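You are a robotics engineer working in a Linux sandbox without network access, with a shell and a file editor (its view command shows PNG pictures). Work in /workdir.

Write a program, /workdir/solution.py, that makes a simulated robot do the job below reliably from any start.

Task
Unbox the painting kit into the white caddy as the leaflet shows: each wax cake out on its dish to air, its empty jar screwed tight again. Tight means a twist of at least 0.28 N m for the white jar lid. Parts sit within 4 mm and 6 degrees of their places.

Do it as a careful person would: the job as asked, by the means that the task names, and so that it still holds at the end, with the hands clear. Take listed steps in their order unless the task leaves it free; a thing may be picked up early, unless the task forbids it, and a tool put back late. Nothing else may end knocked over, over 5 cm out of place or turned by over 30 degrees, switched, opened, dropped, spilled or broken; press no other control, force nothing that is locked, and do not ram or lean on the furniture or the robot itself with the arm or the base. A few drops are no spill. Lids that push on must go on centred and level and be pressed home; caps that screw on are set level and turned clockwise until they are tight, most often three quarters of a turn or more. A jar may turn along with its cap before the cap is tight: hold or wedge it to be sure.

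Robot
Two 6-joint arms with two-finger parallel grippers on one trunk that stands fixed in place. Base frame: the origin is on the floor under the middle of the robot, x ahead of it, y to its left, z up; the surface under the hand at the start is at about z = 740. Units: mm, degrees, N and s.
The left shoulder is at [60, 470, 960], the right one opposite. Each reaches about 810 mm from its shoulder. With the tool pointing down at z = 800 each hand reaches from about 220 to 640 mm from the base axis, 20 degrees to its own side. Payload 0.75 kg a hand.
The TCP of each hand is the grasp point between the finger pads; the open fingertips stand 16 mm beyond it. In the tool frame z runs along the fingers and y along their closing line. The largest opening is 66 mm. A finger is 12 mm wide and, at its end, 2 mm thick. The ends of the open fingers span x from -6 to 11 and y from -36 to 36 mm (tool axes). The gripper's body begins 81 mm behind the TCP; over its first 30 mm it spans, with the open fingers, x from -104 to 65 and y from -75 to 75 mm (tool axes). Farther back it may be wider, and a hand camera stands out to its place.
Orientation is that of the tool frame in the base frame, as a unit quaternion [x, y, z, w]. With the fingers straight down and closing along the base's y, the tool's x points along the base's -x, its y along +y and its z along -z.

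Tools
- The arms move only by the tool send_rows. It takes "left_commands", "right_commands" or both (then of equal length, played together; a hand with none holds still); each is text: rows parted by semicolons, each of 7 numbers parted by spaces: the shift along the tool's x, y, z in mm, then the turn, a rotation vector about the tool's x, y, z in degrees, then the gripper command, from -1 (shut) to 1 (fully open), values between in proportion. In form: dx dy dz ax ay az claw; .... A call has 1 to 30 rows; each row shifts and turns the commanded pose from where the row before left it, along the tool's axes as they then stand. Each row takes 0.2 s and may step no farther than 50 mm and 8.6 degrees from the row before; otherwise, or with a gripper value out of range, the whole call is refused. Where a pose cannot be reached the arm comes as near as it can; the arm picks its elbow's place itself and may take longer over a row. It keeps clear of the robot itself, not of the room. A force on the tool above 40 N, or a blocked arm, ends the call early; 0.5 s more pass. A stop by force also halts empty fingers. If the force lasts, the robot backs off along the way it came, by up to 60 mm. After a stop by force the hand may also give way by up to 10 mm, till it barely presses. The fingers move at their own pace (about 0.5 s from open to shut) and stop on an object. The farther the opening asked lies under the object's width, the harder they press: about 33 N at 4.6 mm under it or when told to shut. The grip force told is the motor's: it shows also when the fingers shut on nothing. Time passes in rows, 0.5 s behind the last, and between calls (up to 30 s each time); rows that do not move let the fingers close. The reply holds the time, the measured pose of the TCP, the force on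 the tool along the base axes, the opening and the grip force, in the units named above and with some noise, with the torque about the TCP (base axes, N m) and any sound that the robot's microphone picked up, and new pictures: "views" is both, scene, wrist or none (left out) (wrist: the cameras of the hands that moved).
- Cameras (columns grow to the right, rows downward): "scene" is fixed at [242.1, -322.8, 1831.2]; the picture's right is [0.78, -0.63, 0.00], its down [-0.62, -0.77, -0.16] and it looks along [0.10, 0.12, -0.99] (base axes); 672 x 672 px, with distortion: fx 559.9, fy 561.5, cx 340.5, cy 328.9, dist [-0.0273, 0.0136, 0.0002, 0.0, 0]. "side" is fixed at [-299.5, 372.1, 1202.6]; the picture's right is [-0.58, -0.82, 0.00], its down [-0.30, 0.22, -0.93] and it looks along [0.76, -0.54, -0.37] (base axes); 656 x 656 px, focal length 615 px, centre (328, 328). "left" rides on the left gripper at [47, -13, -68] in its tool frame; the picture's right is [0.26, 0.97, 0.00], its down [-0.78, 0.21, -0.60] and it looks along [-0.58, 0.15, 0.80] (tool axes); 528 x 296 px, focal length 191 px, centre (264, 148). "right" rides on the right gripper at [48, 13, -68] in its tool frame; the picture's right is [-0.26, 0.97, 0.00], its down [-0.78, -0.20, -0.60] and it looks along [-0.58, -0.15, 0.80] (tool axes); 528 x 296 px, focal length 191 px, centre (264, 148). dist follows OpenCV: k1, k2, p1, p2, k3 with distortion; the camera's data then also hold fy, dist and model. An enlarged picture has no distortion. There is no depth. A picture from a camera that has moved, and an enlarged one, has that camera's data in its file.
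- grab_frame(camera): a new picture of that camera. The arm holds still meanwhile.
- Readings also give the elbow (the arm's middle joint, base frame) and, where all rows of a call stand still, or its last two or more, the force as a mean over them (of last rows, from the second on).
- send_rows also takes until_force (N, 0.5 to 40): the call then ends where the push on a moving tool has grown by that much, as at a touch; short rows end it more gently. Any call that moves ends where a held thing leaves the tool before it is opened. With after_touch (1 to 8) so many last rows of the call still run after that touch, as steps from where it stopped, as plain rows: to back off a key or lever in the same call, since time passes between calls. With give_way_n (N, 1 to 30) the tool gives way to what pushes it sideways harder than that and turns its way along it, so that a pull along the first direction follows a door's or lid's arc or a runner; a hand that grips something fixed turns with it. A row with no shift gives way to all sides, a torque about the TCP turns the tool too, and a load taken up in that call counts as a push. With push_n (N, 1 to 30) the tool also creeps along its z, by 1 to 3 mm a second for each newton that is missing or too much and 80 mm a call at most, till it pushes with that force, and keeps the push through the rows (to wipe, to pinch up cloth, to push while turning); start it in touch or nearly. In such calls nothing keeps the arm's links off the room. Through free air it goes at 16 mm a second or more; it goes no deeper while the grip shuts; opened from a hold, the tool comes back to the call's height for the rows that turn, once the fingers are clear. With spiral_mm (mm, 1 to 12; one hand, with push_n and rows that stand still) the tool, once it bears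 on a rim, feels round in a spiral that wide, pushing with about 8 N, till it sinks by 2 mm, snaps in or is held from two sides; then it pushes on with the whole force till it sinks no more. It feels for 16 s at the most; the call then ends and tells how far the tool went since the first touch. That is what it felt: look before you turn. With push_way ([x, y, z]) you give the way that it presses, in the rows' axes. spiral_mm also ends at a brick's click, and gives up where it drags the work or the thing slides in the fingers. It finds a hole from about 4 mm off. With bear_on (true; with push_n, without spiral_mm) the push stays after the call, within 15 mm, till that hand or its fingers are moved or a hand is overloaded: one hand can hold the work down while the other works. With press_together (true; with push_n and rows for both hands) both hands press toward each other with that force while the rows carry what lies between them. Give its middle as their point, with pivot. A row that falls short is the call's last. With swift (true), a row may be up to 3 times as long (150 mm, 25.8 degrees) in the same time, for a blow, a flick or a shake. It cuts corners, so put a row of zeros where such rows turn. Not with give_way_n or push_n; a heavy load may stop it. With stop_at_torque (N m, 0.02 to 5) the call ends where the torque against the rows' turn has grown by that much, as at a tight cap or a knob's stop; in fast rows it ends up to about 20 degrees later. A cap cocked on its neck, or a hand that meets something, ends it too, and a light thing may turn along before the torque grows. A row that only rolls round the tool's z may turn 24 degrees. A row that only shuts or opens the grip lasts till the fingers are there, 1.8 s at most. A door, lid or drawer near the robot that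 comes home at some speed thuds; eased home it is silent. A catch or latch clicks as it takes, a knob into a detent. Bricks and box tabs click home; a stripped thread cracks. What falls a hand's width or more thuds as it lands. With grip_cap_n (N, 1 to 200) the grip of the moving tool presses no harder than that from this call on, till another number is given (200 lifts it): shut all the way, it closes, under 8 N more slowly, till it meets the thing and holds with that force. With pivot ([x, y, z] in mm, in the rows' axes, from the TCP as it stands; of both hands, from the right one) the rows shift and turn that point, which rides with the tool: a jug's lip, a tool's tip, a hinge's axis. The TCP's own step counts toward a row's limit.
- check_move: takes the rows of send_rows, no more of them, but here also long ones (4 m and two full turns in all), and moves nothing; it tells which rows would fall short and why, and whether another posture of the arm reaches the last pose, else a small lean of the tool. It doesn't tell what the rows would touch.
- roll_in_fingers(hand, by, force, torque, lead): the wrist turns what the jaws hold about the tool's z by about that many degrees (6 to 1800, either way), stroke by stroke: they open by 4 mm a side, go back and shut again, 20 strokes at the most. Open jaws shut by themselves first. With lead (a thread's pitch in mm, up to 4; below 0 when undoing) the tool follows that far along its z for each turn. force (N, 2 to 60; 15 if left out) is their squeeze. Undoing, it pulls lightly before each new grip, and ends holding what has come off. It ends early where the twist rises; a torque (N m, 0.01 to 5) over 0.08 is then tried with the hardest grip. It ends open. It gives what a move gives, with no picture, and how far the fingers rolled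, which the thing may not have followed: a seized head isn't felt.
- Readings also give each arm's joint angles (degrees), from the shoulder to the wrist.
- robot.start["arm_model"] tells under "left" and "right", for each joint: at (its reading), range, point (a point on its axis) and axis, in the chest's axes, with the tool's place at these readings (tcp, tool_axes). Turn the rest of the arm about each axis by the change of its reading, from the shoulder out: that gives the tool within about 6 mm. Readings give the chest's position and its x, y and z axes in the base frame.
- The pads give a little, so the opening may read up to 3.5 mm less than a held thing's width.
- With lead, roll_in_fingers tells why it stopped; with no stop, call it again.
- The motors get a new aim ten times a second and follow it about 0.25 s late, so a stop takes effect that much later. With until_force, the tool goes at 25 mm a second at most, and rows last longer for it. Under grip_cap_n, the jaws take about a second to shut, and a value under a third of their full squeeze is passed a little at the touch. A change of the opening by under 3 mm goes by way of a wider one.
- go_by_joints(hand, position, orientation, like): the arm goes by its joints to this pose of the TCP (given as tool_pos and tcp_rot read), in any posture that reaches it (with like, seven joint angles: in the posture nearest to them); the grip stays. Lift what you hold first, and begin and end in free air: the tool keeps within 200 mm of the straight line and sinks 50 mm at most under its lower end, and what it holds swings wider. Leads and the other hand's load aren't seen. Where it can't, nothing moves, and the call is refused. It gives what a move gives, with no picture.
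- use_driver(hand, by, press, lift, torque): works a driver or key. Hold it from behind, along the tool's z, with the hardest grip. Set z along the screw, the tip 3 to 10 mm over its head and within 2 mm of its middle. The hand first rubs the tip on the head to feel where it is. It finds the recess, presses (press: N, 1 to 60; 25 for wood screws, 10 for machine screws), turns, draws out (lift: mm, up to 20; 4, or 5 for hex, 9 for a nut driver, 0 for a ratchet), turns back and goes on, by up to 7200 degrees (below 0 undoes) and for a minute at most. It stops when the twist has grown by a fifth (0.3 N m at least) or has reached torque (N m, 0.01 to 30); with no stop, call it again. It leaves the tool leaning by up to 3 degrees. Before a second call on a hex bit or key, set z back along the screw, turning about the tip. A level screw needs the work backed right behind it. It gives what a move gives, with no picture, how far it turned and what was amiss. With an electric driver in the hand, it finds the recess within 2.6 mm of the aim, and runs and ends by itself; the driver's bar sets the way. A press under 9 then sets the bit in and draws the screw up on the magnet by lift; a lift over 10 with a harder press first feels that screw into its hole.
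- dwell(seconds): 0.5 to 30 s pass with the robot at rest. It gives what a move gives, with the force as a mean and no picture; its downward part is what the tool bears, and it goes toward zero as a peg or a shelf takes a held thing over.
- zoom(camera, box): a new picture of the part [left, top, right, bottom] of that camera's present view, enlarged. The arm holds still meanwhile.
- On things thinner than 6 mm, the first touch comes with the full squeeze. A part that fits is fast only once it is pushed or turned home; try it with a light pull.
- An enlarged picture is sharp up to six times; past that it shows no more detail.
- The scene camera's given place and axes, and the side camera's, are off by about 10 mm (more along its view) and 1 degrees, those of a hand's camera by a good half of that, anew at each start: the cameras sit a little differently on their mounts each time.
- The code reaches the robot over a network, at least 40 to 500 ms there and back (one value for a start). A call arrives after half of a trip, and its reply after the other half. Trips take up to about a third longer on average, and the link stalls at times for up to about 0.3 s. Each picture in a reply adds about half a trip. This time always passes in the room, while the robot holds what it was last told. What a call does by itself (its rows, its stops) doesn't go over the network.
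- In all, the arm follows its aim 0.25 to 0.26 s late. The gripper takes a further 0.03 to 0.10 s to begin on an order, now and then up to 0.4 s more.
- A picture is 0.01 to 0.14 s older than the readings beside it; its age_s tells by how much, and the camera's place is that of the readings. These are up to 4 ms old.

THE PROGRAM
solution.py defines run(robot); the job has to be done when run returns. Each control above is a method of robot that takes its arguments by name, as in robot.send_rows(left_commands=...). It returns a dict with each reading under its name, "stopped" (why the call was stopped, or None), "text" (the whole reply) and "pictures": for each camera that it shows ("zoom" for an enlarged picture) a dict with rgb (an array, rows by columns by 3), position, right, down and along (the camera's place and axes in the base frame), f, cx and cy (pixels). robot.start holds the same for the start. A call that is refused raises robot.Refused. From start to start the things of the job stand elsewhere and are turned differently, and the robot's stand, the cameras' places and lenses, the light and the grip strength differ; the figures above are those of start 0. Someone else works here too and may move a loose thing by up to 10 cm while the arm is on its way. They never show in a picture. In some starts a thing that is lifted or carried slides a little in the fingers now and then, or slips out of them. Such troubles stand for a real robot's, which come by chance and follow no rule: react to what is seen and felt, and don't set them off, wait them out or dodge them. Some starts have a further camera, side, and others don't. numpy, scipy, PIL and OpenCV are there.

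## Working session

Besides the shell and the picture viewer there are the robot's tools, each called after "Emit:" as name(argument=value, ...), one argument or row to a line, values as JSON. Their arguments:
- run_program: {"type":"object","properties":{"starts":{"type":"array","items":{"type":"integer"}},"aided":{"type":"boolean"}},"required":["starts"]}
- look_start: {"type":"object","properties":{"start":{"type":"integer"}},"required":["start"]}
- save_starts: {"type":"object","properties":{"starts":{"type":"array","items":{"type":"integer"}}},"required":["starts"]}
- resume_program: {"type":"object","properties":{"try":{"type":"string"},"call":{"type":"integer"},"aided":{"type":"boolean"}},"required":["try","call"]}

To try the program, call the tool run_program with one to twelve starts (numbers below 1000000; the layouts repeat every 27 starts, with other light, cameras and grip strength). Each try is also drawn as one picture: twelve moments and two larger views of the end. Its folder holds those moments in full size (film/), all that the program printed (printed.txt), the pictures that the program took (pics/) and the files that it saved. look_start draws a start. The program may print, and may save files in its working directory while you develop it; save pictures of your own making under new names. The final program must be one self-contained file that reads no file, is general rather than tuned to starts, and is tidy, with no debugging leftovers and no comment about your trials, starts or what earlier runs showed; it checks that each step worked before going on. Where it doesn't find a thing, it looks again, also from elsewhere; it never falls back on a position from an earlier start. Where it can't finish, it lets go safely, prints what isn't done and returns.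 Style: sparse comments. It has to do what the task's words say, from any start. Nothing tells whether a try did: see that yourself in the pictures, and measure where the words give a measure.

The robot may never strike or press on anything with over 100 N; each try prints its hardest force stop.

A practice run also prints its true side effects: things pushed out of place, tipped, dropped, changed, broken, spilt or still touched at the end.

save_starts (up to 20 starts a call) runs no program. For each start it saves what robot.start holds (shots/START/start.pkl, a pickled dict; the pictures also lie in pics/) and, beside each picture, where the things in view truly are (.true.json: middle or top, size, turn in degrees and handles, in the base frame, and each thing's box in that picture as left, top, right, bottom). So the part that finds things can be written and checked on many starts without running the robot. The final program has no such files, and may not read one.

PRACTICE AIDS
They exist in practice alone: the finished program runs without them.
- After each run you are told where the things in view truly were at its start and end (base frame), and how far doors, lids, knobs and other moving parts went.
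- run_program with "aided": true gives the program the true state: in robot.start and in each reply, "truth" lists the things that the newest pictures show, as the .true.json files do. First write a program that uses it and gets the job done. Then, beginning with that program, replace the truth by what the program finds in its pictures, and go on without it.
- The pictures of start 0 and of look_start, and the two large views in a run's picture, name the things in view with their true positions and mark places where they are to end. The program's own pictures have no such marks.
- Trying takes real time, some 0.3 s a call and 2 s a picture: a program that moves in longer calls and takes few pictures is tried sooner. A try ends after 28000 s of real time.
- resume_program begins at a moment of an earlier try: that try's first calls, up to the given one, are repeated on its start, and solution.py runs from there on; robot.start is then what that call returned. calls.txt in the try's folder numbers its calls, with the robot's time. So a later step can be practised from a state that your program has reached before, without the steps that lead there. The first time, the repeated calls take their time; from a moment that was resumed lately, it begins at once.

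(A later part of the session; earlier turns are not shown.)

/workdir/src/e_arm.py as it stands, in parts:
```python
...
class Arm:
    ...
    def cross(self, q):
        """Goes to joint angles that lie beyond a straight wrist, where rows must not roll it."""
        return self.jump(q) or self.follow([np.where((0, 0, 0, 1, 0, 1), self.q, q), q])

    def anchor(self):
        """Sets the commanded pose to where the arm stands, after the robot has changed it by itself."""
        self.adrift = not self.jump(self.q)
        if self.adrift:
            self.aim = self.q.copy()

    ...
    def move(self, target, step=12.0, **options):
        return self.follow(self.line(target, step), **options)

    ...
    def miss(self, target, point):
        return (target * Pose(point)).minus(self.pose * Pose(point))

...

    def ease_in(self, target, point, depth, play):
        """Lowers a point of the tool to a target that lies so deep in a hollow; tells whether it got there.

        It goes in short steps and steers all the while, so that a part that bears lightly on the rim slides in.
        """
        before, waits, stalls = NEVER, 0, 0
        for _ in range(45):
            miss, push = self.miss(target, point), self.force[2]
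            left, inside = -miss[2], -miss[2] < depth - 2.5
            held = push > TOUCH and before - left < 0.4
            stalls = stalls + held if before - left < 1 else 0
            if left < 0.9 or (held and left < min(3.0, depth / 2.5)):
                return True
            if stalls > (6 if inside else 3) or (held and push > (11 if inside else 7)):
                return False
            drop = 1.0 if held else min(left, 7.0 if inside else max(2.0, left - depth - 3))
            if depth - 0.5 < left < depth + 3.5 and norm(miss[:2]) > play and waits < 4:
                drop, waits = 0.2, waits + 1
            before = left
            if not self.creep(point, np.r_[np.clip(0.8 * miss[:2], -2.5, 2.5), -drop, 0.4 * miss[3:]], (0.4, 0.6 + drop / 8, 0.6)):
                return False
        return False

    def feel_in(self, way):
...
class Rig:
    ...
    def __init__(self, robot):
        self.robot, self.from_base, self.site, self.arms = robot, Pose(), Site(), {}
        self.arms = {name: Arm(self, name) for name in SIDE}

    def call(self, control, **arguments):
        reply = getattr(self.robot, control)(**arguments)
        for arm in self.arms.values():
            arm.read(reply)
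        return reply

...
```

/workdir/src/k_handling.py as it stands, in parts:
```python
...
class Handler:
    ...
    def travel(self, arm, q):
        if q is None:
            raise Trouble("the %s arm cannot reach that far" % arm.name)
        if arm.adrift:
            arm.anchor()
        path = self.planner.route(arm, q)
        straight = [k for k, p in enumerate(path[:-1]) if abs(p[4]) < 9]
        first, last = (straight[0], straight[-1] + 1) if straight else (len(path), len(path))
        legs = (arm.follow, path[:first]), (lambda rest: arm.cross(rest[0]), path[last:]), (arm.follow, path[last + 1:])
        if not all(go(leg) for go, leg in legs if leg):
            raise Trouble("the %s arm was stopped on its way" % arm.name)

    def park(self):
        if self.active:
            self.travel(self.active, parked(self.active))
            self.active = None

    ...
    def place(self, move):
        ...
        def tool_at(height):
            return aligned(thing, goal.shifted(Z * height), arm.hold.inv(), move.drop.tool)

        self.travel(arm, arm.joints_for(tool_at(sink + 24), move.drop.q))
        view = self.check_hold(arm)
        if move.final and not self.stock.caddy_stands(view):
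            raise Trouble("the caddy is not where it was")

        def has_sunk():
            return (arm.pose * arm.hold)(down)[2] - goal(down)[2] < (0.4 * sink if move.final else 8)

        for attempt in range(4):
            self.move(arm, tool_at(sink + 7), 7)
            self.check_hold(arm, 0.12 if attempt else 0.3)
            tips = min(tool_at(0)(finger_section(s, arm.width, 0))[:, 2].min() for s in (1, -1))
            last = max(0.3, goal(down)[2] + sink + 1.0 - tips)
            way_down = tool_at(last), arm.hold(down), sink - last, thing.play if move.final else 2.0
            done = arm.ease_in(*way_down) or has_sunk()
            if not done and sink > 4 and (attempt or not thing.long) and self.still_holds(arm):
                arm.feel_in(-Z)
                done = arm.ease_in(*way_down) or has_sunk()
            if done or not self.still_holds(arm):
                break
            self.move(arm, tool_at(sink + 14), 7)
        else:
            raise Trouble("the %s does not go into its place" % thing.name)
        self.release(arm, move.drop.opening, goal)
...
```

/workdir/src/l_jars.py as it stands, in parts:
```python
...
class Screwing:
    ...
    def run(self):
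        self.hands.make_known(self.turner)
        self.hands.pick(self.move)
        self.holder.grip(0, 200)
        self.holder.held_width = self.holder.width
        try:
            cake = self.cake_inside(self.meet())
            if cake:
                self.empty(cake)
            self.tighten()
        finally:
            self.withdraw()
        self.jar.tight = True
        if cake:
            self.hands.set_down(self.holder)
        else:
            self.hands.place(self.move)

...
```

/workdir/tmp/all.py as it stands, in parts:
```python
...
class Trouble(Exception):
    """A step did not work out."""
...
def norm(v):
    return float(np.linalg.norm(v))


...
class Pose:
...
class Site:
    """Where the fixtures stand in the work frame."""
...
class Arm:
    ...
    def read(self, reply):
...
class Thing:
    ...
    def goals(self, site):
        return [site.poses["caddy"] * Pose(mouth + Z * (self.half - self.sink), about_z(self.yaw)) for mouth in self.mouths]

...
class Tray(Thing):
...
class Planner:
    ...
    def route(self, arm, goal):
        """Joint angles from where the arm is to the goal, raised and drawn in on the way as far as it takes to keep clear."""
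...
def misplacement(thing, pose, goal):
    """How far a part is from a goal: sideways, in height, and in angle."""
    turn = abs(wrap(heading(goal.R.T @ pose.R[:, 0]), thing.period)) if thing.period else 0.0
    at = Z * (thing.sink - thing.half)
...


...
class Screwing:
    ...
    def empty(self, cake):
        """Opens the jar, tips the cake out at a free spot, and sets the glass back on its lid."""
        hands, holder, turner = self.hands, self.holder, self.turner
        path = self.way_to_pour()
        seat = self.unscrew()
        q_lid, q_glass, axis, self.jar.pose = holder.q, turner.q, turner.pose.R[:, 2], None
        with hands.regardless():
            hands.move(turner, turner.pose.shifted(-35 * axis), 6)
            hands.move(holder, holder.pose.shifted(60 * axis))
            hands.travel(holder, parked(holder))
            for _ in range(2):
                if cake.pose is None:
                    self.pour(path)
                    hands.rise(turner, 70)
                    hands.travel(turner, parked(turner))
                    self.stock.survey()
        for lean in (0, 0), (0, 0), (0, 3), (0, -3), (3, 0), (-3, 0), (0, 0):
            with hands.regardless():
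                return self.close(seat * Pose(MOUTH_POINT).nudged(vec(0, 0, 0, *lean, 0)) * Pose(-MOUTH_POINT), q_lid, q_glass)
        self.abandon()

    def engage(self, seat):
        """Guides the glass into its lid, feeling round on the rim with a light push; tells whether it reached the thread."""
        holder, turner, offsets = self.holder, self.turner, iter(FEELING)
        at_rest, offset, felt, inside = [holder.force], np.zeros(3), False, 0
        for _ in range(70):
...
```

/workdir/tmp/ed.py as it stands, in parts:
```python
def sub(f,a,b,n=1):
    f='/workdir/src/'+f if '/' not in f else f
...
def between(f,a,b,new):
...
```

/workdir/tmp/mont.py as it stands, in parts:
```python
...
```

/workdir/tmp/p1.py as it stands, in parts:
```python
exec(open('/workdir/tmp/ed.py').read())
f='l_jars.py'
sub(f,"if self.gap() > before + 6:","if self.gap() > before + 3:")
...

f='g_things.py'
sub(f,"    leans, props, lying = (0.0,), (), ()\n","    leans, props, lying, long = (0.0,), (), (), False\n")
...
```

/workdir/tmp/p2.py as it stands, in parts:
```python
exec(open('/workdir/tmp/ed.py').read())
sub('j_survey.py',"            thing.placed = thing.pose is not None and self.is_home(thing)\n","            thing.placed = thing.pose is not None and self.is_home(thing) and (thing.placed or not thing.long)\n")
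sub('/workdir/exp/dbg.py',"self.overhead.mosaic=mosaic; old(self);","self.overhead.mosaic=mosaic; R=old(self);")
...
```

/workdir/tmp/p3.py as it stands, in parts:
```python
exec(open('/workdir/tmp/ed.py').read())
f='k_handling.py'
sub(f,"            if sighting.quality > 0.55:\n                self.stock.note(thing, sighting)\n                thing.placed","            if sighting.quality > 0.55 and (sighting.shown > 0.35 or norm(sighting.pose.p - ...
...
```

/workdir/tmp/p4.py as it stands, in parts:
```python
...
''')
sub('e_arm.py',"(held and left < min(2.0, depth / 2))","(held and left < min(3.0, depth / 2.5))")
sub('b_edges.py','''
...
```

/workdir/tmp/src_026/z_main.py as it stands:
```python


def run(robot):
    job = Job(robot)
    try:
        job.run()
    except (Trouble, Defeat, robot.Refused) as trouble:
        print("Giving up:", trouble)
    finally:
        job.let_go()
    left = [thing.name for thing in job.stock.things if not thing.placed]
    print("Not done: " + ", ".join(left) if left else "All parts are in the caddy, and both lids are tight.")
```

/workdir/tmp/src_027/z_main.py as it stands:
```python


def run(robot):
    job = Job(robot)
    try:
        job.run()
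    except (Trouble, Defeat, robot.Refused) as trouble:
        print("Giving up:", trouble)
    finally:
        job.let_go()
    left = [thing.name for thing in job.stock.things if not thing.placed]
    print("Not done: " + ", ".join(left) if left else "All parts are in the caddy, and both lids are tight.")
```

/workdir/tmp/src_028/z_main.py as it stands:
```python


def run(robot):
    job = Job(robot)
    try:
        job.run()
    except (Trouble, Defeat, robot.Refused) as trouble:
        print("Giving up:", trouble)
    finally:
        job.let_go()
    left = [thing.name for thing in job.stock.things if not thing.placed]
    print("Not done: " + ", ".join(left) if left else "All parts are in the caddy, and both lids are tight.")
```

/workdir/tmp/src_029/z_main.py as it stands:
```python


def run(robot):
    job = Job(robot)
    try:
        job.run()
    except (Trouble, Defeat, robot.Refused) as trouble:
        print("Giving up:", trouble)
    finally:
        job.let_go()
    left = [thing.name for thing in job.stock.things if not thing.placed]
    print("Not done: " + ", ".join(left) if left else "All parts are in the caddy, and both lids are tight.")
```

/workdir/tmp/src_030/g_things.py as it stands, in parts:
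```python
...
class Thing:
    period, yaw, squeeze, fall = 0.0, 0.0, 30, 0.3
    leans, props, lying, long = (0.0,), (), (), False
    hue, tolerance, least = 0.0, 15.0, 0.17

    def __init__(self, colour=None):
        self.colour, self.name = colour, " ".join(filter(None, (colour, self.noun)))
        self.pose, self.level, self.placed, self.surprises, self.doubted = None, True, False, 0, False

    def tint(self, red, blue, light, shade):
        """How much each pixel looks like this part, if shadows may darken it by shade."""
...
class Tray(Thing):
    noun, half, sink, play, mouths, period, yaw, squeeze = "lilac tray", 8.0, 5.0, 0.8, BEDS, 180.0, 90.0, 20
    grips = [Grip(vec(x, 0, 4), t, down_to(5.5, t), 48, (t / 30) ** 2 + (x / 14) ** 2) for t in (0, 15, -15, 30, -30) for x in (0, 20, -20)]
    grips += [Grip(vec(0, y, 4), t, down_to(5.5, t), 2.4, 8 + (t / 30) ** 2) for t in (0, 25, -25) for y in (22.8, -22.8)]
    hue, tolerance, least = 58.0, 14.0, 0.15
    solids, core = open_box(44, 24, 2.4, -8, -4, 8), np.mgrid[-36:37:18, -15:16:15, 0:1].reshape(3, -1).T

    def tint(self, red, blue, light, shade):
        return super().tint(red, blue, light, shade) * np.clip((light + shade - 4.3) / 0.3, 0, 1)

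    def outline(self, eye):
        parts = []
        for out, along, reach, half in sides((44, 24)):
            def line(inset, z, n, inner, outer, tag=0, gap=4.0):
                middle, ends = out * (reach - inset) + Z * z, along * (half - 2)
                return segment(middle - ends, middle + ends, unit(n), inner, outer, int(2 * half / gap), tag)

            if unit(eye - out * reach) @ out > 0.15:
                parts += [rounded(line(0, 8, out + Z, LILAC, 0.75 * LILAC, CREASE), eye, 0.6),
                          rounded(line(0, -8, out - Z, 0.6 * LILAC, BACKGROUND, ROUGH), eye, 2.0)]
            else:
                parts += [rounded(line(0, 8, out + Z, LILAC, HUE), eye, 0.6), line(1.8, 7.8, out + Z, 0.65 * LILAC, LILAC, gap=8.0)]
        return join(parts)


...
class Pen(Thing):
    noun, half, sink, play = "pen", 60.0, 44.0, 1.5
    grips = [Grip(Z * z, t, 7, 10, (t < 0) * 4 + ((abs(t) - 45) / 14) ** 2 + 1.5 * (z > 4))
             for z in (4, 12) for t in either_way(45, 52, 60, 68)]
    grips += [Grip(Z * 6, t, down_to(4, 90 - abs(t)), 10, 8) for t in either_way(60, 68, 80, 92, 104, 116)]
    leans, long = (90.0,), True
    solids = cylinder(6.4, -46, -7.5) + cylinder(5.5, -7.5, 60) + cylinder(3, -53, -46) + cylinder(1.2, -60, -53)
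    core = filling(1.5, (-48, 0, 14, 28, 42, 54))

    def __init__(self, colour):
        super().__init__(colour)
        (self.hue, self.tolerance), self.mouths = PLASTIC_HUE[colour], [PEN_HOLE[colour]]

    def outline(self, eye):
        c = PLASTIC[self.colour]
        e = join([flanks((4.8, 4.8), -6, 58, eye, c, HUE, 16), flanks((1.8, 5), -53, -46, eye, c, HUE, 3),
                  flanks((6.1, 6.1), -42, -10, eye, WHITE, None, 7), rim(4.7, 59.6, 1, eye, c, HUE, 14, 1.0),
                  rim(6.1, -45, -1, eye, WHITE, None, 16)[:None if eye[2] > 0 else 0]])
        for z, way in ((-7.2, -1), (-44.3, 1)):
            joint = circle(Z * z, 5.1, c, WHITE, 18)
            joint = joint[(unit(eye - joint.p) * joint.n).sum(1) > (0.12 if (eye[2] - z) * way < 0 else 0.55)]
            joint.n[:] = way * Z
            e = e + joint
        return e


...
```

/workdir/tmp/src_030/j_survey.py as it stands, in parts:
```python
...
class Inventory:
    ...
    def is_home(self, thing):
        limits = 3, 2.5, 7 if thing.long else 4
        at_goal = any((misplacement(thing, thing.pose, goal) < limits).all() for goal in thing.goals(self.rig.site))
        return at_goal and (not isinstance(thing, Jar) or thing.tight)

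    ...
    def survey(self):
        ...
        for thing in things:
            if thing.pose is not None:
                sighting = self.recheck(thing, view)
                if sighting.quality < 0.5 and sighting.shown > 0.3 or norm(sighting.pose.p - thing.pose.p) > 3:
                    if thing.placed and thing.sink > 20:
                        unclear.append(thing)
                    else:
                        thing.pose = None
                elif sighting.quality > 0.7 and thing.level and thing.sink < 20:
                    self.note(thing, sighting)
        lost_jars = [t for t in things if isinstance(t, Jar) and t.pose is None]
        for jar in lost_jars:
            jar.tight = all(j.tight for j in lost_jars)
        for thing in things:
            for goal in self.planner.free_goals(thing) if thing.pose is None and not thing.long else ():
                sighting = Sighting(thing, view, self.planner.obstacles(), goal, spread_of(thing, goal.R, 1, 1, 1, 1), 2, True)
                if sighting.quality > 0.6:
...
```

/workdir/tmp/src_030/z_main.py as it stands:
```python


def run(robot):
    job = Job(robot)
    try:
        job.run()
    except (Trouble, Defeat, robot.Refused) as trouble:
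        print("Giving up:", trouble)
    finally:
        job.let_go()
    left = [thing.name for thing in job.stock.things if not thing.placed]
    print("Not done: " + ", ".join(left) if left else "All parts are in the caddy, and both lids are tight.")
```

```bash
cd /workdir && for r in 027_start49 028_start53 029_start56 027_start33; do echo $r; grep -E "^     jar" runs/$r/out.txt | tail -2 | cut -c1-120; done; python3 - <<'E'
import pickle,numpy as np
np.set_printoptions(suppress=True,linewidth=200,precision=1)
L=pickle.load(open('runs/033_start83/log.pkl','rb'))
for i in range(152,166):
    e=L[i-1]; k=e['k']; n=[x for x in k if x.endswith('commands')]
    print(i,e['c'],n,[len(k[x].split(';')) for x in n],e['q']['right'],e['aim']['right'],e['pose']['right'][0])
E
sed -n 1,277p src/i_plan.py
```

```text
027_start49
     jar [ 19.8  198.51 768.51] tilt 0.0 err [-1.2  -1.49  0.01] true tilt 0 yaw 27.0 
     jar [-145.89  419.79  755.49] tilt 0.0 err [ 0.11 -1.21 -0.01] true tilt 0 yaw 98.0 
028_start53
     jar [ -61.71 -105.92  772.17] tilt 0.9 err [ 0.27  0.06 -0.33] true tilt 0 yaw 150.0 placed
     jar [-60.46 105.66 772.37] tilt 0.5 err [-0.46 -0.35 -0.13] true tilt 0 yaw 104.0 placed
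029_start56
     jar [-61.68 104.42 772.22] tilt 0.9 err [-0.67 -0.61 -0.28] true tilt 0 yaw -177.0 placed
     jar [-100.16  234.92  746.1 ] tilt 0.2 err [-39.17 129.92 -26.4 ] true tilt 0 yaw -177.0 
027_start33
     jar [-58.53 107.96 772.67] tilt 0.0 err [1.46 1.96 0.17] true tilt 0 yaw -118.0 placed
     jar [ -59.14 -103.5   772.1 ] tilt 0.1 err [-0.14 -0.49 -0.4 ] true tilt 0 yaw 35.0 placed
152 send_rows ['left_commands'] [8] [  45.7   36.6   91.7  -56.6  -93.2 -164.3] [  45.9   35.3   91.3  -56.5  -93.1 -164.6] [-110.6   72.7 1075. ]
153 send_rows ['left_commands'] [11] [  45.7   36.6   91.7  -56.6  -93.3 -164.3] [  45.9   35.3   91.3  -56.5  -93.1 -164.6] [-110.7   72.4 1075.1]
154 send_rows ['right_commands'] [30] [ 45.4  41.8 112.7 -47.5 -94.3 -50.4] [ 45.6  41.7 112.3 -47.1 -94.5 -50. ] [-116.8   34.5  946. ]
155 send_rows ['right_commands'] [15] [ 44.9  49.9 122.7 -43.3 -94.8   4.8] [ 45.5  50.2 122.3 -42.8 -94.9   4.8] [-134.1   -3.3  846.3]
156 send_rows ['right_commands'] [27] [  55.3   28.5  113.  -113.4  -19.7   85.6] [  55.8   26.9  111.7 -114.9  -19.5   87.5] [-137.    13.2  797.5]
157 send_rows ['right_commands'] [12] [  55.1   18.7  111.7 -134.5  -26.3  108. ] [  55.6   17.4  110.5 -135.4  -26.2  109.6] [-138.7   12.1  867.6]
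158 send_rows ['right_commands'] [5] [  59.7   13.9  113.3 -116.3  -13.7   93.2] [  60.4   12.9  112.7 -116.1  -12.8   93.7] [-138.    46.5  921.1]
159 send_rows ['right_commands'] [5] [  64.6    9.9  114.2 -110.9   -0.4   88.1] [ 69.2   5.4 114.8 -84.8  10.7  69.3] [-135.1   57.4  963.7]
160 go_by_joints [] [] [  64.7    9.9  114.2 -110.9   -0.1   88.1] [ 69.2   5.4 114.8 -84.8  10.7  69.3] [-135.2   57.5  964. ]
161 go_by_joints [] [] [  65.1    9.9  114.2 -110.8    0.2   88.4] [ 69.2   5.4 114.8 -84.8  10.7  69.3] [-137.1   58.7  964.4]
162 send_rows ['left_commands'] [11] [  65.1    9.9  114.2 -110.8    0.2   88.4] [  65.1    9.3  113.5 -110.8    0.    88.3] [-137.2   58.9  964.7]
163 go_by_joints [] [] [  63.3   12.7  111.8 -105.6  -10.6   60.2] [  65.1    9.3  113.5 -110.8    0.    88.3] [-153.2   71.   949.6]
164 send_rows ['right_commands'] [30] [  46.4   35.5   93.8  -61.6  -87.  -145.5] [  46.1   35.1   93.7  -60.9  -87.8 -146.4] [-121.8   83.3 1049. ]
165 send_rows ['right_commands'] [7] [  44.8   37.7   92.5  -57.2  -94.6 -165.3] [  44.5   37.2   92.1  -56.8  -95.1 -165.8] [-107.    66.4 1062.9]


# ---------------------------------------------------------------- choosing an arm, a grip and a way

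STAND = box((-300, 165), (-600, 600), (0, 835))  # in the base frame
WALL = box((-900, 900), (-900, -600), (0, 2000))  # in the work frame
WRIST_ROOM = 64.0
FINGER_STEPS = 0, 2.5, 5, 8, 11, 15, 19, 24, 29, 35, 42, 50, 58, 66
FINGER_POINTS = 18 * len(FINGER_STEPS)
CAMERA_SIGHT = vec(-0.58, 0, 0.81)
DETOURS = (0, 0), (4, 0), (8, 0), (14, 0), (22, 0), (32, 0), (8, 14), (15, 28), (24, 42)


def hand_body(side):
    body = box((-33, 25), (-75, 75), (-110, -81)) + box((42, 68), (-13 * side - 12, -13 * side + 12), (-96, -68))
    return body + box((-35, 35), (-40, 40), (-200, -110)) + box((-23, 23), (-21, 21), (-16, 16)).moved(Pose((-83.5, 0, -130), about_y(-25)))


@functools.lru_cache(maxsize=None)
def hand_shape(side, width):
    """Points on the hand, and the room that each is to be given."""
    points = []
    for s in (1, -1):
        for back in FINGER_STEPS:
            near_in, near_out, far_in, far_out = finger_section(s, width, back)
            points += [np.linspace(near_in, far_in, 4), np.linspace(near_out, far_out, 5)]
    points = np.vstack(points + [hand_body(side).skin(14)])
    return points, np.clip(0.1 * (4 - points[:, 2]), 0, 7)


def hand_solids(arm):
    """An arm's hand and what it holds, as something to keep away from."""
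    solids = hand_body(arm.side) + box((-20, 22), (-56, 56), (-81, -20)) + box((-12, 14), (-38, 38), (-20, TIP))
    return (solids + arm.load.body(arm.hold) if arm.load else solids).moved(arm.pose)


def aligned(thing, pose, grip, tool):
    """The tool's pose for this grip on a part at this pose, spun to lie nearest to the given tool."""
    spin = heading(pose.R.T @ tool.R[:, 1]) - heading(grip.R[:, 1])
    if thing.period:
        spin = thing.period * round(spin / thing.period)
    return pose * Pose(R=about_z(spin)) * grip


def way_in(tool):
    """Upward, in the plane of the fingers."""
    return unit(Z - tool.R[:, 1] * tool.R[2, 1])


class Stop:
    """A tool pose at which a part is taken or left, with the opening of the fingers there."""

    def __init__(self, tool, q, opening, cost):
        self.tool, self.q, self.opening, self.cost = tool, q, opening, cost


class Transfer:
    def __init__(self, thing, arm, grip, pick, goal, drop, final):
        self.thing, self.arm, self.grip, self.pick, self.goal, self.drop, self.final = thing, arm, grip, pick, goal, drop, final
        self.cost = grip.cost + pick.cost + drop.cost


class Planner:
    def __init__(self, rig, things):
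        self.rig, self.things, self.foreign = rig, things, None

    def bodies(self, *without):
        return sum((t.body() for t in self.things if t.pose is not None and t not in without), Solids())

    def furniture(self):
        return WALL + STAND.moved(self.rig.from_base)

    def obstacles(self, *without):
        return self.bodies(*without) + self.rig.site.solids() + self.furniture()

    def wrist_room(self, tool):
        return self.furniture().distance([tool(-HAND * Z)])[0]

    def within_foreign(self, points):
        return ndimage.map_coordinates(self.foreign, (points[:, :2] + FIELD).T / FOREIGN_CELL, order=1, mode="nearest")

    def intrusion(self, points):
        """How deep points reach into the room over unknown things that stand round the board."""
        return float(np.minimum(self.within_foreign(points) + 12, TABLE + 150 - points[:, 2]).max(initial=0))

    def posture_cost(self, q, tool):
        margin = 0 if q is None else min(*(q - Q_LOW), *(Q_HIGH - q))
        if margin < 4 or q[2] < 38 or abs(q[4]) < 14 or abs(q[3]) > 120:
            return NEVER
        sight, room = angle(tool.R @ CAMERA_SIGHT, -Z), self.wrist_room(tool) - WRIST_ROOM
        strain = vec(70 - q[2], 32 - abs(q[4]), abs(q[5]) - 145, abs(q[3]) - 20, sight - 25, 20 - room) / (16, 9, 12, 50, 22, 10)
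        return float((np.maximum(strain, 0) ** 2).sum()) + (q[4] < 0) + 10 * (margin < 7) if room > 0 else NEVER

    def room_cost(self, arm, thing, pose, tool, width, obstacles):
        """The best opening of the fingers at this pose, and the cost of how narrow things are there."""
        obstacles, best = obstacles.near(tool((0, 0, -70)), 190), (NEVER, OPEN)
        for spare, extra in ((12, 0), (8, 0.6), (5, 2.5)):
            opening = min(width + spare, OPEN)
            points, room = hand_shape(arm.side, opening)
            closing = [hand_shape(arm.side, width + more)[0][:FINGER_POINTS] for more in range(0, spare, 4)]
            swept, rooms = tool(np.vstack([points] + closing)), np.r_[room, np.tile(room[:FINGER_POINTS], len(closing))]
            clear = np.array([obstacles.distance(swept + way_in(tool) * h) for h in (0, 3, 12, 28)])
            gaps = (clear - rooms).min(1)
            own = (thing.body(pose).distance(tool(points) + way_in(tool) * h) - 0.3 * room for h in (0, 12))
            if (clear - rooms / 2).min() > 0.3 and all(gap.min() > 0.5 for gap in own):
                narrow = 0.5 * max(5 - min(gaps[1:]), 0) ** 2 + 20 * (min(gaps) < 0.3)
                best = min(best, (extra + narrow + 0.5 * self.intrusion(swept), opening))
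            if not -4 < min(gaps) < 2.5:
                break
        hidden = obstacles.hides([pose.p + Z * thing.depth(pose.R)], tool((47, 0, -68)) + 30 * Z)[0]
        return best[0] + 6 * hidden, best[1]

    def stop(self, arm, thing, pose, grip, obstacles, limit=NEVER):
        """The best way for an arm to have this grip on a part at this pose, or None."""
        if not thing.period:
            pose = Pose(pose.p, about_z(heading(pose.R[:, 2])) @ about_y(angle(pose.R[:, 2], Z)))
        tools = [pose * Pose(R=about_z(spin)) * grip.pose for spin in np.arange(0, 360, thing.period or 10)]
        tools = [t for t in tools if t.R[2, 2] < -0.3 and abs(t.R[2, 1]) < 0.42]
        joints = [arm.joints_for(t, exact=False) for t in tools]
        costs = [self.posture_cost(q, t) + 12 * t.R[2, 1] ** 2 for q, t in zip(joints, tools)]
        best = None
        for k in np.argsort(costs):
            if costs[k] >= limit:
                break
            over = tools[k].shifted(way_in(tools[k]) * max(hover_height(thing, pose, tools[k]), thing.sink + 24))
            if self.posture_cost(arm.joints_for(over, joints[k], False), over) < NEVER:
                cost, opening = self.room_cost(arm, thing, pose, tools[k], grip.width, obstacles)
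                if costs[k] + cost < limit:
                    limit, best = costs[k] + cost, Stop(tools[k], joints[k], opening, costs[k] + cost)
        return best

    def picks(self, thing, pose, obstacles):
        found = [(arm, grip, self.stop(arm, thing, pose, grip, obstacles, 60)) for arm in self.rig.arms.values() for grip in thing.grips]
        return [f for f in found if f[2]]

    def best(self, thing, picks, goals, obstacles, final, drops):
        """The cheapest transfer by one of these picks to one of these poses; drops keeps what has been worked out."""
        best = None
        for arm, grip, pick in sorted(picks, key=lambda p: p[1].cost + p[2].cost):
            for goal in goals:
                if best is None or grip.cost + pick.cost < best.cost:
                    if (arm, grip, goal) not in drops:
                        drops[arm, grip, goal] = self.stop(arm, thing, goal.shifted(Z * thing.fall * final), grip, obstacles, 60)
                    drop = drops[arm, grip, goal]
                    if drop and (best is None or grip.cost + pick.cost + drop.cost < best.cost):
                        best = Transfer(thing, arm, grip, pick, goal, drop, final)
        return best

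    def free_spots(self, thing, obstacles, lean, in_cartons, room=14):
        """Poses at which a part can be set down with room round it; a lying part turns its top end to a shoulder."""
        site, poses = self.rig.site, []
        spots = [site.poses["caddy"]((-137, y, BOARD)) for y in range(-120, 121, 30)]
        if in_cartons:
            spots += [site.poses[side + " carton"]((x, y, FLOOR)) for side in SIDE for x in (-85, -30, 25, 80) for y in (-55, 0, 55)]
        for p in spots:
            turns = [heading(self.rig.from_base(shoulder(s)) - p) for s in (1, -1)] if lean else {0.0, thing.yaw}
            turns = [*turns, 90, -90] if thing.long else turns
            poses += [Pose(p + Z * thing.depth(R), R) for R in (about_z(turn) @ about_y(lean) for turn in turns)]
        return [p for p in poses if self.room_round(thing, p, obstacles) > room]

    def room_round(self, thing, pose, obstacles):
        tall = obstacles[obstacles.centre[:, 2] + obstacles.half.min(1) > FLOOR + 1]
        return tall.distance(pose(thing.solids.skin(8))).min()

    def lift_way(self, thing, obstacles):
        """The direction in which a part comes up most freely, and how deep it would still cut into something."""
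        skin, near = thing.pose(thing.solids.skin(5)), obstacles.near(thing.pose.p, thing.half + 70)
        start = min(near.distance(skin).min(), 0)
        ways = [Z] + [unit(Z + slope * flat(a)) for slope in (0.4, 0.9) for a in range(0, 360, 45)]
        cuts = [max(start - min(near.distance(skin + h * way).min() for h in (3, 6, 10, 16, 24)), 0) for way in ways]
        k = int(np.argmin([max(c, 0.4) + 2 * (1 - w[2]) for c, w in zip(cuts, ways)]))
        return ways[k], cuts[k]

    def free_goals(self, thing):
        others = [t for t in self.things if t is not thing and t.pose is not None]
        skin = thing.solids.skin(6)
        return [g for g in thing.goals(self.rig.site)
                if all(t.body().distance(g(skin) + h * Z).min() > 0 for t in others for h in (0, 12, 30))]

    def toward_goal(self, thing, obstacles):
        """The next transfer that takes a part to its place: straight there, or to where another grip can take over."""
        goals, drops = self.free_goals(thing), {}
        if not goals or self.lift_way(thing, obstacles)[1] > 1.5:
            return None
        picks = self.picks(thing, thing.pose, obstacles)
        best = self.best(thing, picks, goals, obstacles, True, drops)
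        cost = best.cost if best else NEVER
        enough = 11
        for lean, in_cartons in [(lean, far) for lean in thing.leans[:1] + thing.lying for far in (False, True)]:
            for spot in self.free_spots(thing, obstacles, lean, in_cartons) if picks and cost > enough else ():
                first = self.best(thing, picks, [spot], obstacles, False, drops)
                if first and first.cost + 7 < cost and norm(spot.minus(thing.pose)) > 25:
                    second = self.best(thing, self.picks(thing, spot, obstacles), goals, obstacles, True, drops)
                    if second and first.cost + second.cost + 6 < cost:
                        best, cost = first, first.cost + second.cost + 6
            enough = 30
        if best:
            best.total = cost
        return best

    def aside(self, thing, clear_of):
        """A transfer that takes a part out of the way of a point."""
        obstacles = self.obstacles(thing)
        if self.lift_way(thing, obstacles)[1] > 2.5:
            return None
        picks = self.picks(thing, thing.pose, obstacles)
        spots = [s for s in self.free_spots(thing, obstacles, thing.leans[0], True) if norm(s.p - clear_of) > 90]
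        return self.best(thing, picks, spots, obstacles, False, {})

    def next_transfer(self, thing):
        best = self.toward_goal(thing, self.obstacles(thing))
        if best and best.total < 30:
            return best
        points = [thing.pose.p] + [g.p for g in thing.goals(self.rig.site)]
        loose = [(t.body().distance(points).min(), k) for k, t in enumerate(self.things) if t is not thing and t.pose and not t.placed]
        for gap, k in sorted(loose):
            if gap < thing.solids.half[:, :2].max() + 22:
                move = self.aside(self.things[k], thing.pose.p)
                if move and (best is None or move.cost + 12 < best.total):
                    return move
        return best

    def nudge(self, cake):
        """The arm, the first pose and the stroke with which shut fingertips slide a hemmed-in cake into the open."""
        obstacles = self.obstacles(cake).near(cake.pose.p, 260)
        skin, crowd = cake.pose(cake.solids.skin(4)) + Z, obstacles + cake.body()
        ways = [a for a in range(0, 360, 15) if obstacles.distance(skin + 12 * flat(a)).min() > 0]
        ways = [a for a in ways if any(stop.cost < 12 for _, _, stop in self.picks(cake, cake.pose.shifted(10 * flat(a)), obstacles))]
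        best = NEVER, None
        for arm, bearing, gap, tilt, turn in itertools.product(self.rig.arms.values(), range(0, 360, 6), (19, 20, 21), (0, 15, -15), (90, -90)):
            way = min(ways, key=lambda a: abs(wrap(bearing + 180 - a)), default=bearing)
            off, tool = wrap(bearing + 180 - way), Pose(cake.pose.p) * Grip(gap * flat(bearing), tilt, down_to(-1, tilt), 0, turn=bearing + turn).pose
            if abs(off) < 75:
                points, room = hand_shape(arm.side, 0)
                stroke, points = flat(way + off / 3) * (gap - 6 + 11 * (off / 70) ** 2), tool(points)
                clear = min((solids.distance(points + shift) - room).min()
                            for solids, shift in ((crowd, 0), (crowd, 4 * Z), (crowd, 25 * Z), (obstacles, stroke / 2), (obstacles, stroke)))
                cost = self.posture_cost(arm.joints_for(tool, exact=False), tool) + (off / 40) ** 2 + 3 * max(3 - clear, 0) ** 2
                if clear > 0.8 and cost < best[0]:
                    best = cost, (arm, tool, stroke)
        return best[1]

    def route(self, arm, goal):
        """Joint angles from where the arm is to the goal, raised and drawn in on the way as far as it takes to keep clear."""
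        points = hand_shape(arm.side, round(max(arm.width, arm.opening)))[0][::5]
        if arm.load:
            points = np.vstack([points, arm.hold(arm.load.solids.skin(12))])
        obstacles, best = self.obstacles(arm.load), (NEVER, None)
        other = next(hand_solids(other) for other in self.rig.arms.values() if other is not arm)
        for lift, fold in DETOURS:
            swerve = max(lift, fold)
            count = int(np.abs((goal - arm.q) / (4.5, 4.5, 5, 7, 7, 7)).max() * 1.15 + swerve / 2) + 3
            share, edge = np.linspace(0, 1, count + 1), min(swerve / 2.5 / count, 0.4) + 1e-9
            path = arm.q + np.outer(smooth((share - 0.6 * edge) / (1 - 1.2 * edge)), goal - arm.q)
            path[:, 1:3] += np.outer(smooth(np.minimum(share, 1 - share) / edge), (-lift, fold))
            path[1:-1, 1] = np.maximum(path[1:-1, 1], Q_LOW[1] + 4)
            tools = [arm.true_pose(q) for q in path]
            clouds = np.array([t(points) for t in tools])
            gaps = vec(*[min(obstacles.near(t.p, 260).distance(c).min(), 30 - self.intrusion(c), other.distance(c).min() - 15)
                         for t, c in zip(tools, clouds)])
            wanted = np.minimum(*[gaps[k] + 0.3 * np.linalg.norm(clouds - clouds[k], axis=2).max(1) for k in (0, -1)]).clip(None, 28)
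            lack = (wanted - gaps).max() if not fold or path[:, 2].max() < Q_HIGH[2] - 2 else NEVER
            if lack < best[0] - 1:
                best = lack, path[1:]
            if lack < 4:
                break
        return list(best[1])


def smooth(share):
    t = np.clip(share, 0, 1)
    return 0.3 * t + 0.7 * (3 - 2 * t) * t * t


def hover_height(thing, pose, tool):
    """How far over a grip the fingertips are well clear of the part."""
    return float(max(pose.p[2] + thing.depth(-pose.R) - tool((PAD_X, 0, TIP))[2], 6) + 24)
```

```bash
cd /workdir && cat > tmp/t50.py <<'E'
exec(open('/workdir/tmp/lib.py').read())
R=[]
for d in sorted(glob.glob('runs/02[6-9]*')+glob.glob('runs/033*')):
    try: K=pickle.load(open(d+'/keep.pkl','rb'))
    except Exception as e: continue
    for k,v in K.items():
        if not k.startswith('survey'): continue
        for p,l in v['things'][4:6]:
            if p is None: continue
            P=Pose(*p)
            g=min(Tray().goals(Site()),key=lambda g:norm(g.p-P.p))
            if norm(g.p-P.p)<5: R.append((*misplacement(Tray(),P,g).round(2),d[5:],k))
print(len(R))
for j in (0,2):
    R.sort(key=lambda r:-r[j]); [print(r) for r in R[:8]]; print()
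E
python3 tmp/t50.py
```

```text
231
(np.float64(3.18), np.float64(0.13), np.float64(0.29), '027_start48', 'survey2')
(np.float64(3.07), np.float64(0.08), np.float64(0.04), '027_start48', 'survey2')
(np.float64(3.05), np.float64(0.04), np.float64(0.23), '026_start34', 'survey1')
(np.float64(2.64), np.float64(0.05), np.float64(0.19), '033_start79', 'survey4')
(np.float64(2.63), np.float64(0.15), np.float64(0.2), '033_start79', 'survey5')
(np.float64(2.59), np.float64(0.24), np.float64(0.21), '033_start79', 'survey6')
(np.float64(2.59), np.float64(0.34), np.float64(0.21), '033_start79', 'survey7')
(np.float64(2.36), np.float64(0.27), np.float64(0.11), '026_start34', 'survey1')

(np.float64(1.8), np.float64(1.0), np.float64(1.23), '033_start85', 'survey8')
(np.float64(0.76), np.float64(1.08), np.float64(1.15), '029_start79', 'survey16')
(np.float64(1.78), np.float64(0.88), np.float64(1.09), '033_start85', 'survey7')
(np.float64(0.76), np.float64(1.01), np.float64(1.09), '029_start79', 'survey15')
(np.float64(0.76), np.float64(0.94), np.float64(1.03), '029_start79', 'survey14')
(np.float64(0.76), np.float64(0.87), np.float64(0.96), '029_start79', 'survey13')
(np.float64(1.86), np.float64(0.75), np.float64(0.94), '033_start85', 'survey6')
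(np.float64(0.78), np.float64(0.79), np.float64(0.89), '029_start79', 'survey12')
```

```bash
cd /workdir && cp -r src tmp/src_033 && python3 - <<'E'
exec(open('/workdir/tmp/ed.py').read())
sub('e_arm.py','''    def ease_in(self, target, point, depth, play):
        """Lowers a point of the tool to a target that lies so deep in a hollow; tells whether it got there.
''','''    def ease_in(self, target, point, depth, play, slack):
        """Lowers a point of the tool to a target that lies so deep in a hollow; tells whether it got there, but for the slack.
''')
sub('e_arm.py','''            if left < 0.9 or (held and left < min(3.0, depth / 2.5)):
                return True
            if stalls > (6 if inside else 3) or (held and push > (11 if inside else 7)):
                return False
''','''            if left < 0.9 or (held and left < min(3.0, slack)):
                return True
            if stalls > (6 if inside else 3) or (held and push > (11 if inside else 7)):
                break
''')
sub('e_arm.py','''(0.4, 0.6 + drop / 8, 0.6)):
                return False
        return False
''','''(0.4, 0.6 + drop / 8, 0.6)):
                break
        return -self.miss(target, point)[2] < slack
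''')
sub('k_handling.py','''
        def has_sunk():
            return (arm.pose * arm.hold)(down)[2] - goal(down)[2] < (0.4 * sink if move.final else 8)

        for attempt in range(4):
''','''        for attempt in range(4):
''')
sub('k_handling.py','''            way_down = tool_at(last), arm.hold(down), sink - last, thing.play if move.final else 2.0
            done = arm.ease_in(*way_down) or has_sunk()
''','''            slack = sink * min(thing.slack + 0.06 * attempt, 0.4) if move.final else 8
            way_down = tool_at(last), arm.hold(down), sink - last, thing.play if move.final else 2.0, slack - last + 0.3
            done = arm.ease_in(*way_down)
''')
sub('k_handling.py','''                done = arm.ease_in(*way_down) or has_sunk()
''','''                done = arm.ease_in(*way_down)
''')
sub('g_things.py','''    period, yaw, squeeze, fall = 0.0, 0.0, 30, 0.3
''','''    period, yaw, squeeze, fall, slack, slant = 0.0, 0.0, 30, 0.3, 0.4, 4.0
''')
sub('g_things.py','''    hue, tolerance, least = 58.0, 14.0, 0.15
''','''    hue, tolerance, least, slack, slant = 58.0, 14.0, 0.15, 0.24, 2.0
''')
sub('g_things.py','''    leans, long = (90.0,), True
''','''    leans, long, slant = (90.0,), True, 7.0
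''',0)
sub('j_survey.py','''        limits = 3, 2.5, 7 if thing.long else 4
        at_goal = any((misplacement(thing, thing.pose, goal) < limits).all() for goal in thing.goals(self.rig.site))
''','''        at_goal = any((misplacement(thing, thing.pose, goal) < (3, 2.5, thing.slant)).all() for goal in thing.goals(self.rig.site))
''')
sub('j_survey.py','''elif sighting.quality > 0.7 and thing.level and thing.sink < 20:''','''elif sighting.quality > 0.7 and thing.level and thing.sink < 20 and not thing.placed:''')
sub('l_jars.py','''        self.jar.tight = True
''','''        self.jar.tight = cake is None or cake.pose is not None
''')
E
grep -n "sink" src/k_handling.py; sed -n 1,106p src/d_kin.py
```

```text
226:        sink = thing.sink if move.final else 0.0
232:        self.travel(arm, arm.joints_for(tool_at(sink + 24), move.drop.q))
237:            self.move(arm, tool_at(sink + 7), 7)
240:            last = max(0.3, goal(down)[2] + sink + 1.0 - tips)
241:            slack = sink * min(thing.slack + 0.06 * attempt, 0.4) if move.final else 8
242:            way_down = tool_at(last), arm.hold(down), sink - last, thing.play if move.final else 2.0, slack - last + 0.3
244:            if not done and sink > 4 and (attempt or not thing.long) and self.still_holds(arm):
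249:            self.move(arm, tool_at(sink + 14), 7)


# ---------------------------------------------------------------- kinematics and the hand's shape

UPPER, ELBOW_BEND, FORE, HAND = 305.94, 11.25, 300.0, 200.0
# The shoulder is kept from leaning far back, where the upper arm could meet a wall.
Q_LOW, Q_HIGH = vec(-175, -28, 2, -175, -105, -175), vec(175, 70, 178, 175, 126, 175)
TIP, PAD_X = 16.0, 3.3
MASSES = (0.8, 0.7, 0.7)


def about_y(deg):
    c, s = np.cos(np.radians(deg)), np.sin(np.radians(deg))
    return np.array([[c, 0, s], [0, 1, 0], [-s, 0, c]])


def about_z(deg):
    c, s = np.cos(np.radians(deg)), np.sin(np.radians(deg))
    return np.array([[c, -s, 0], [s, c, 0], [0, 0, 1]])


def shoulder(side):
    return vec(60, 470 * side, 960)


def chain(side, q, stretch=(0.0, 0.0)):
    """Tool pose, elbow, wrist and the joints' axes at the six joint angles q."""
    waist = about_z(-side * q[0])
    elbow = shoulder(side) + waist @ about_y(q[1] + ELBOW_BEND)[:, 2] * (UPPER + stretch[0])
    fore = waist @ about_y(q[1] + q[2])
    wrist = elbow + fore[:, 2] * (FORE + stretch[1])
    rolled = fore @ about_z(-side * q[3])
    R = rolled @ about_y(q[4]) @ about_z(-side * q[5])
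    axes = np.array([-side * Z, waist[:, 1], waist[:, 1], -side * fore[:, 2], rolled[:, 1], -side * R[:, 2]])
    return Pose(wrist + R[:, 2] * HAND, R), elbow, wrist, axes


def jacobian(side, q):
    """Tool shift (mm) and turn (degrees) for each degree of each joint."""
    tool, elbow, wrist, axes = chain(side, q)
    levers = tool.p - np.array([shoulder(side)] * 2 + [elbow] + [wrist] * 3)
    return np.vstack([np.radians(np.cross(axes, levers)).T, axes.T])


def gravity_torques(side, q):
    tool, elbow, wrist, axes = chain(side, q)
    base = shoulder(side)
    weights = [(1, base + 0.7 * (elbow - base)), (2, elbow + 0.6 * (wrist - elbow)), (5, tool((-8, 0, -110)))]
    pivots = [base, base, elbow, wrist, wrist, wrist]
    return vec(*[sum(axes[j] @ np.cross(at - pivots[j], -Z) * m * 0.0098 for m, (last, at) in zip(MASSES, weights) if last >= j)
                 for j in range(6)])


def inverse(side, pose, near=None):
    """Joint angles for a tool pose, elbow up, or None; near picks the wrist's branch."""
    d = pose.p - pose.R[:, 2] * HAND - shoulder(side)
    length = norm(d)
    if not 130 < length < UPPER + FORE - 0.3:
        return None
    q0 = -side * heading(d)
    lift = np.degrees(np.arccos((UPPER ** 2 + length ** 2 - FORE ** 2) / (2 * UPPER * length)))
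    bend = np.degrees(np.arccos((length ** 2 - UPPER ** 2 - FORE ** 2) / (2 * UPPER * FORE)))
    q1, q2 = np.degrees(np.arccos(d[2] / length)) - lift - ELBOW_BEND, bend + ELBOW_BEND
    W = (about_z(-side * q0) @ about_y(q1 + q2)).T @ pose.R
    q4 = np.degrees(np.arccos(np.clip(W[2, 2], -1, 1)))
    q3, q5 = -side * np.degrees(np.arctan2(W[1, 2], W[0, 2])), -side * np.degrees(np.arctan2(W[2, 1], -W[2, 0]))
    q = vec(q0, q1, q2, q3, q4, q5)
    flipped = vec(q0, q1, q2, wrap(q3 + 180), -q4, wrap(q5 + 180))
    if near is None:
        return flipped if abs(q3) > 105 else q
    q = flipped if near[4] < 0 else q
    q[[3, 5]] = near[[3, 5]] + wrap(q[[3, 5]] - near[[3, 5]])
    return q


def finger_point(s, width, x, y, back):
    """A point of finger s, y out from its inner face and back from its tip, in the tool frame."""
    return vec(x, s * (width / 2 + y + 0.097 * back), TIP - back)


def finger_edges(width, eye, length=26.0):
    parts = []
    for s in (1, -1):
        near, far, outer = (finger_point(s, width, x, y, 0) for x, y in ((8.3, 0), (-1.65, 0), (8.3, 1.55)))
        parts += [segment(outer, finger_point(s, width, 8.3 + 0.195 * length, 1.55 + 0.354 * length, length),
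                          X + s * Y, BLACK, WHITE, 24), segment(near, outer, X + Z, BLACK, WHITE, 2)]
        if s * eye[1] < width / 2 - 3:
            parts += [segment(near, far, -s * Y, BLACK, WHITE, 8),
                      segment(far, finger_point(s, width, -1.65 - 0.355 * length, 0, length), -s * Y, BLACK, WHITE, 24)]
    return join(parts)


def finger_section(s, width, back):
    thick = np.interp(back, (0, 38, 55, 75), (1.6, 15.5, 30, 34))
    near, far = 8.3 + 0.2 * back + np.interp(back, (38, 55), (0, 3)), -1.7 - 0.355 * min(back, 50)
    inner = -0.097 * back * (back > 45)
    return np.array([finger_point(s, width, x, y, back) for x in (near, far) for y in (inner, thick)])


def finger_mask(view, tool, width, grow=3):
    mask = np.zeros(view.img.shape[:2], np.uint8)
    for s in (1, -1):
        for a, b in ((0, 38), (38, 55), (55, 68)):
            uv = view.project(tool(np.vstack([finger_section(s, width, a), finger_section(s, width, b)])))
            cv2.fillConvexPoly(mask, cv2.convexHull(np.clip(uv, -3000, 3000).round().astype(np.int32)), 1)
    return cv2.dilate(mask, np.ones((2 * grow + 1,) * 2, np.uint8)).astype(np.float32)
```

```bash
cd /workdir && python3 - <<'E'
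exec(open('/workdir/tmp/ed.py').read())
sub('k_handling.py','''            slack = sink * min(thing.slack + 0.06 * attempt, 0.4) if move.final else 8
            way_down = tool_at(last), arm.hold(down), sink - last, thing.play if move.final else 2.0, slack - last + 0.3
''','''            leeway = (thing.play, (sink - last) * min(thing.slack + 0.06 * attempt, 0.42)) if move.final else (2.0, 8.0)
            way_down = tool_at(last), arm.hold(down), sink - last, *leeway
''')
sub('g_things.py','0.3, 0.4, 4.0','0.3, 0.42, 4.0')
sub('g_things.py','0.15, 0.24, 2.0','0.15, 0.25, 2.0')
between('k_handling.py','''        if arm.adrift:
            arm.anchor()
        path = self.planner.route(arm, q)''','''    def park(self):''','''        for _ in range(2):
            if arm.adrift:
                arm.anchor()
            path = self.planner.route(arm, q)
            straight = [k for k, p in enumerate(path[:-1]) if abs(p[4]) < 9]
            first, last = (straight[0], straight[-1] + 1) if straight else (len(path), len(path))
            legs = (arm.follow, path[:first]), (lambda rest: arm.cross(rest[0]), path[last:]), (arm.follow, path[last + 1:])
            stops = self.rig.stops
            if all(go(leg) for go, leg in legs if leg):
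                return
            if self.rig.stops > stops:
                break
        raise Trouble("the %s arm was stopped on its way" % arm.name)

''')
sub('e_arm.py','''        self.robot, self.from_base, self.site, self.arms = robot, Pose(), Site(), {}
''','''        self.robot, self.from_base, self.site, self.arms, self.stops = robot, Pose(), Site(), {}, 0
''')
sub('e_arm.py','''        reply = getattr(self.robot, control)(**arguments)
''','''        reply = getattr(self.robot, control)(**arguments)
        self.stops += bool(reply.get("stopped"))
''')
E
sed -n 18,42p src/k_handling.py; cat src/f_overhead.py; cat tmp/s.sh; cat build.sh
```

```text
    def __init__(self, rig, stock):
        self.rig, self.stock, self.planner, self.active = rig, stock, stock.planner, None

    def travel(self, arm, q):
        if q is None:
            raise Trouble("the %s arm cannot reach that far" % arm.name)
        for _ in range(2):
            if arm.adrift:
                arm.anchor()
            path = self.planner.route(arm, q)
            straight = [k for k, p in enumerate(path[:-1]) if abs(p[4]) < 9]
            first, last = (straight[0], straight[-1] + 1) if straight else (len(path), len(path))
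            legs = (arm.follow, path[:first]), (lambda rest: arm.cross(rest[0]), path[last:]), (arm.follow, path[last + 1:])
            stops = self.rig.stops
            if all(go(leg) for go, leg in legs if leg):
                return
            if self.rig.stops > stops:
                break
        raise Trouble("the %s arm was stopped on its way" % arm.name)

    def park(self):
        if self.active:
            self.travel(self.active, parked(self.active))
            self.active = None



# ---------------------------------------------------------------- the camera over the table

FIELD = vec(330, 580)


class Overhead:
    def __init__(self, rig):
        self.rig, self.gain = rig, 1.0
        self.to_work = Pose()

    def picture(self, box=None):
        if box is None:
            view = View(self.rig.call("grab_frame", camera="scene")["pictures"]["scene"], self.gain)
        else:
            view = View(self.rig.call("zoom", camera="scene", box=[int(b) for b in box])["pictures"]["zoom"], self.gain)
        view.pose = self.to_work * view.told
        return view

    def close_up(self, point, reach):
        whole = self.picture()
        size = 2 * reach * whole.scale(point)
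        corner = np.clip(whole.project(point) - size / 2, 0, whole.size - size)
        return self.picture(np.r_[corner, corner + size])

    def locate(self):
        """Finds the work frame; tells whether that worked."""
        view = self.picture()
        view.pose = find_layout(view)[0].inv() * view.told
        fit = self.rig.site.fit_camera(view, vec(25, 25, 25, 1.5, 1.5, 1.5), (6, 5, 4, 3, 2, 2))
        if fit is None or fit.share < 0.5:
            return False
        view.pose = view.pose.nudged(fit.x)
        self.to_work = view.pose * view.told.inv()
        self.gain = self.rig.site.colour_gain([view])
        return True

    def base_frame(self):
        """The base frame's pose in the work frame, as far as this camera's data tell it."""
        told = View(self.rig.robot.start["pictures"]["scene"]).told.p
        turn = about_z(heading(self.to_work.R[:, 0]))
        return Pose((self.to_work(told) - turn @ told) * (1, 1, 0), turn)

    def mosaic(self, low=(-215, -470), high=(215, 470), tile=400.0, density=1.8):
        """One view straight down from the camera's place, sharp between the corners low and high."""
        whole = self.picture()
        grid = np.mgrid[low[0]:high[0]:20j, low[1]:high[1]:40j, DECK:DECK + 1].reshape(3, -1).T
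        uv = whole.project(grid)
        uv = uv[whole.inside(uv)]
        first, span = uv.min(0) - 4, np.ptp(uv, axis=0) + 8
        counts = np.ceil(span / (tile * whole.scale(grid.mean(0))))
        size = (span / counts).max() + 8
        tiles = []
        for cell in np.unique((uv - first) // (span / counts), axis=0):
            corner = np.clip(first + (cell + 0.5) * span / counts - size / 2, 0, whole.size - size)
            tiles.append(self.picture(np.r_[corner, corner + size]))
        return stitch(whole, tiles, density)

    def refine(self, view):
        """Trims the camera's pose by the caddy and the board."""
        site, base = self.rig.site, view.pose
        e = site.edges(view)
        fit = fit_edges(lambda x: [(view, e, base.nudged(x), True)], np.zeros(6), vec(15, 15, 15, 1, 1, 1), (5, 3, 2, 2))
        view.pose = base.nudged(fit.x)
        self.to_work = view.pose * base.inv() * self.to_work
        return fit


def intrinsics(view):
    return np.array([[view.f, 0, view.c[0]], [0, view.f, view.c[1]], [0, 0, 1]])


def stitch(whole, tiles, density):
    """Blends enlarged parts into the whole view, turned straight down."""
    eye, (rows, columns) = whole.pose.p, (2 * FIELD * density).astype(int).tolist()
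    view = View({"rgb": np.zeros((rows, columns, 3), np.uint8), "position": eye, "right": -Y, "down": -X, "along": -Z,
                 "f": (eye[2] - DECK) * density, "cx": (FIELD[1] - eye[1]) * density, "cy": (FIELD[0] - eye[0]) * density})

    def warp(img, part, onto, flags=cv2.INTER_LINEAR):
        H = intrinsics(part) @ part.pose.R.T @ onto.pose.R @ np.linalg.inv(intrinsics(onto))
        return cv2.warpPerspective(img, H, onto.size.astype(int).tolist(), flags=cv2.WARP_INVERSE_MAP | flags)

    total = np.full((rows, columns), 1e-9, np.float32)
    for part in [whole] + tiles:
        inner = np.pad(np.ones(part.size[::-1].astype(int) - 6, np.uint8), 3)
        weight = cv2.distanceTransform(inner, cv2.DIST_C, 3) ** 3 * np.float32(1e-8 if part is whole else 1)
        exposure = cv2.blur(warp(whole.img, whole, part) + 5, (151, 151)) / cv2.blur(part.img + 5, (151, 151))
        weight = warp(weight, part, view)
        for k in range(3):
            view.img[..., k] += warp(part.img[..., k] * exposure[..., k], part, view, cv2.INTER_CUBIC).clip(0) * weight
        total += weight
    view.img /= total[..., None]
    view.hidden = (total < 1e-7).astype(np.float32)
    return view
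#!/bin/bash
# s.sh RUNPREFIX: short digest of each try
for d in /workdir/runs/$1*; do echo "== $(basename $d) $(tail -1 $d/printed.txt | cut -c1-100)"; grep -h "^TROUBLE\|^   !\|CRASH\|Error\|^END\|FELT\|VERIFIED\|engage False\|ease False\|=> down\|NOT FIXED" $d/out.txt | grep -v "\[.hardest press" | grep -v "NOT FIXED" | grep -v "\['stops so far: [0-9]*'\]\|went since" | sed 's/; the commanded pose.*//; s/NOT FIXED.*/NOT FIXED/' | cut -c1-${2:-110}; done
#!/bin/bash
# build.sh [extra files]: solution.py = src/[a-y]_*.py + extras (default src/z_main.py)
cd /workdir; cat src/[a-y]_*.py ${@:-src/z_main.py} > solution.py
```

```bash
cd /workdir && ./build.sh src/z_main.py exp/dbg.py exp/full.py && python3 -c "import ast;ast.parse(open('solution.py').read())"
```

```text
(no output)
```

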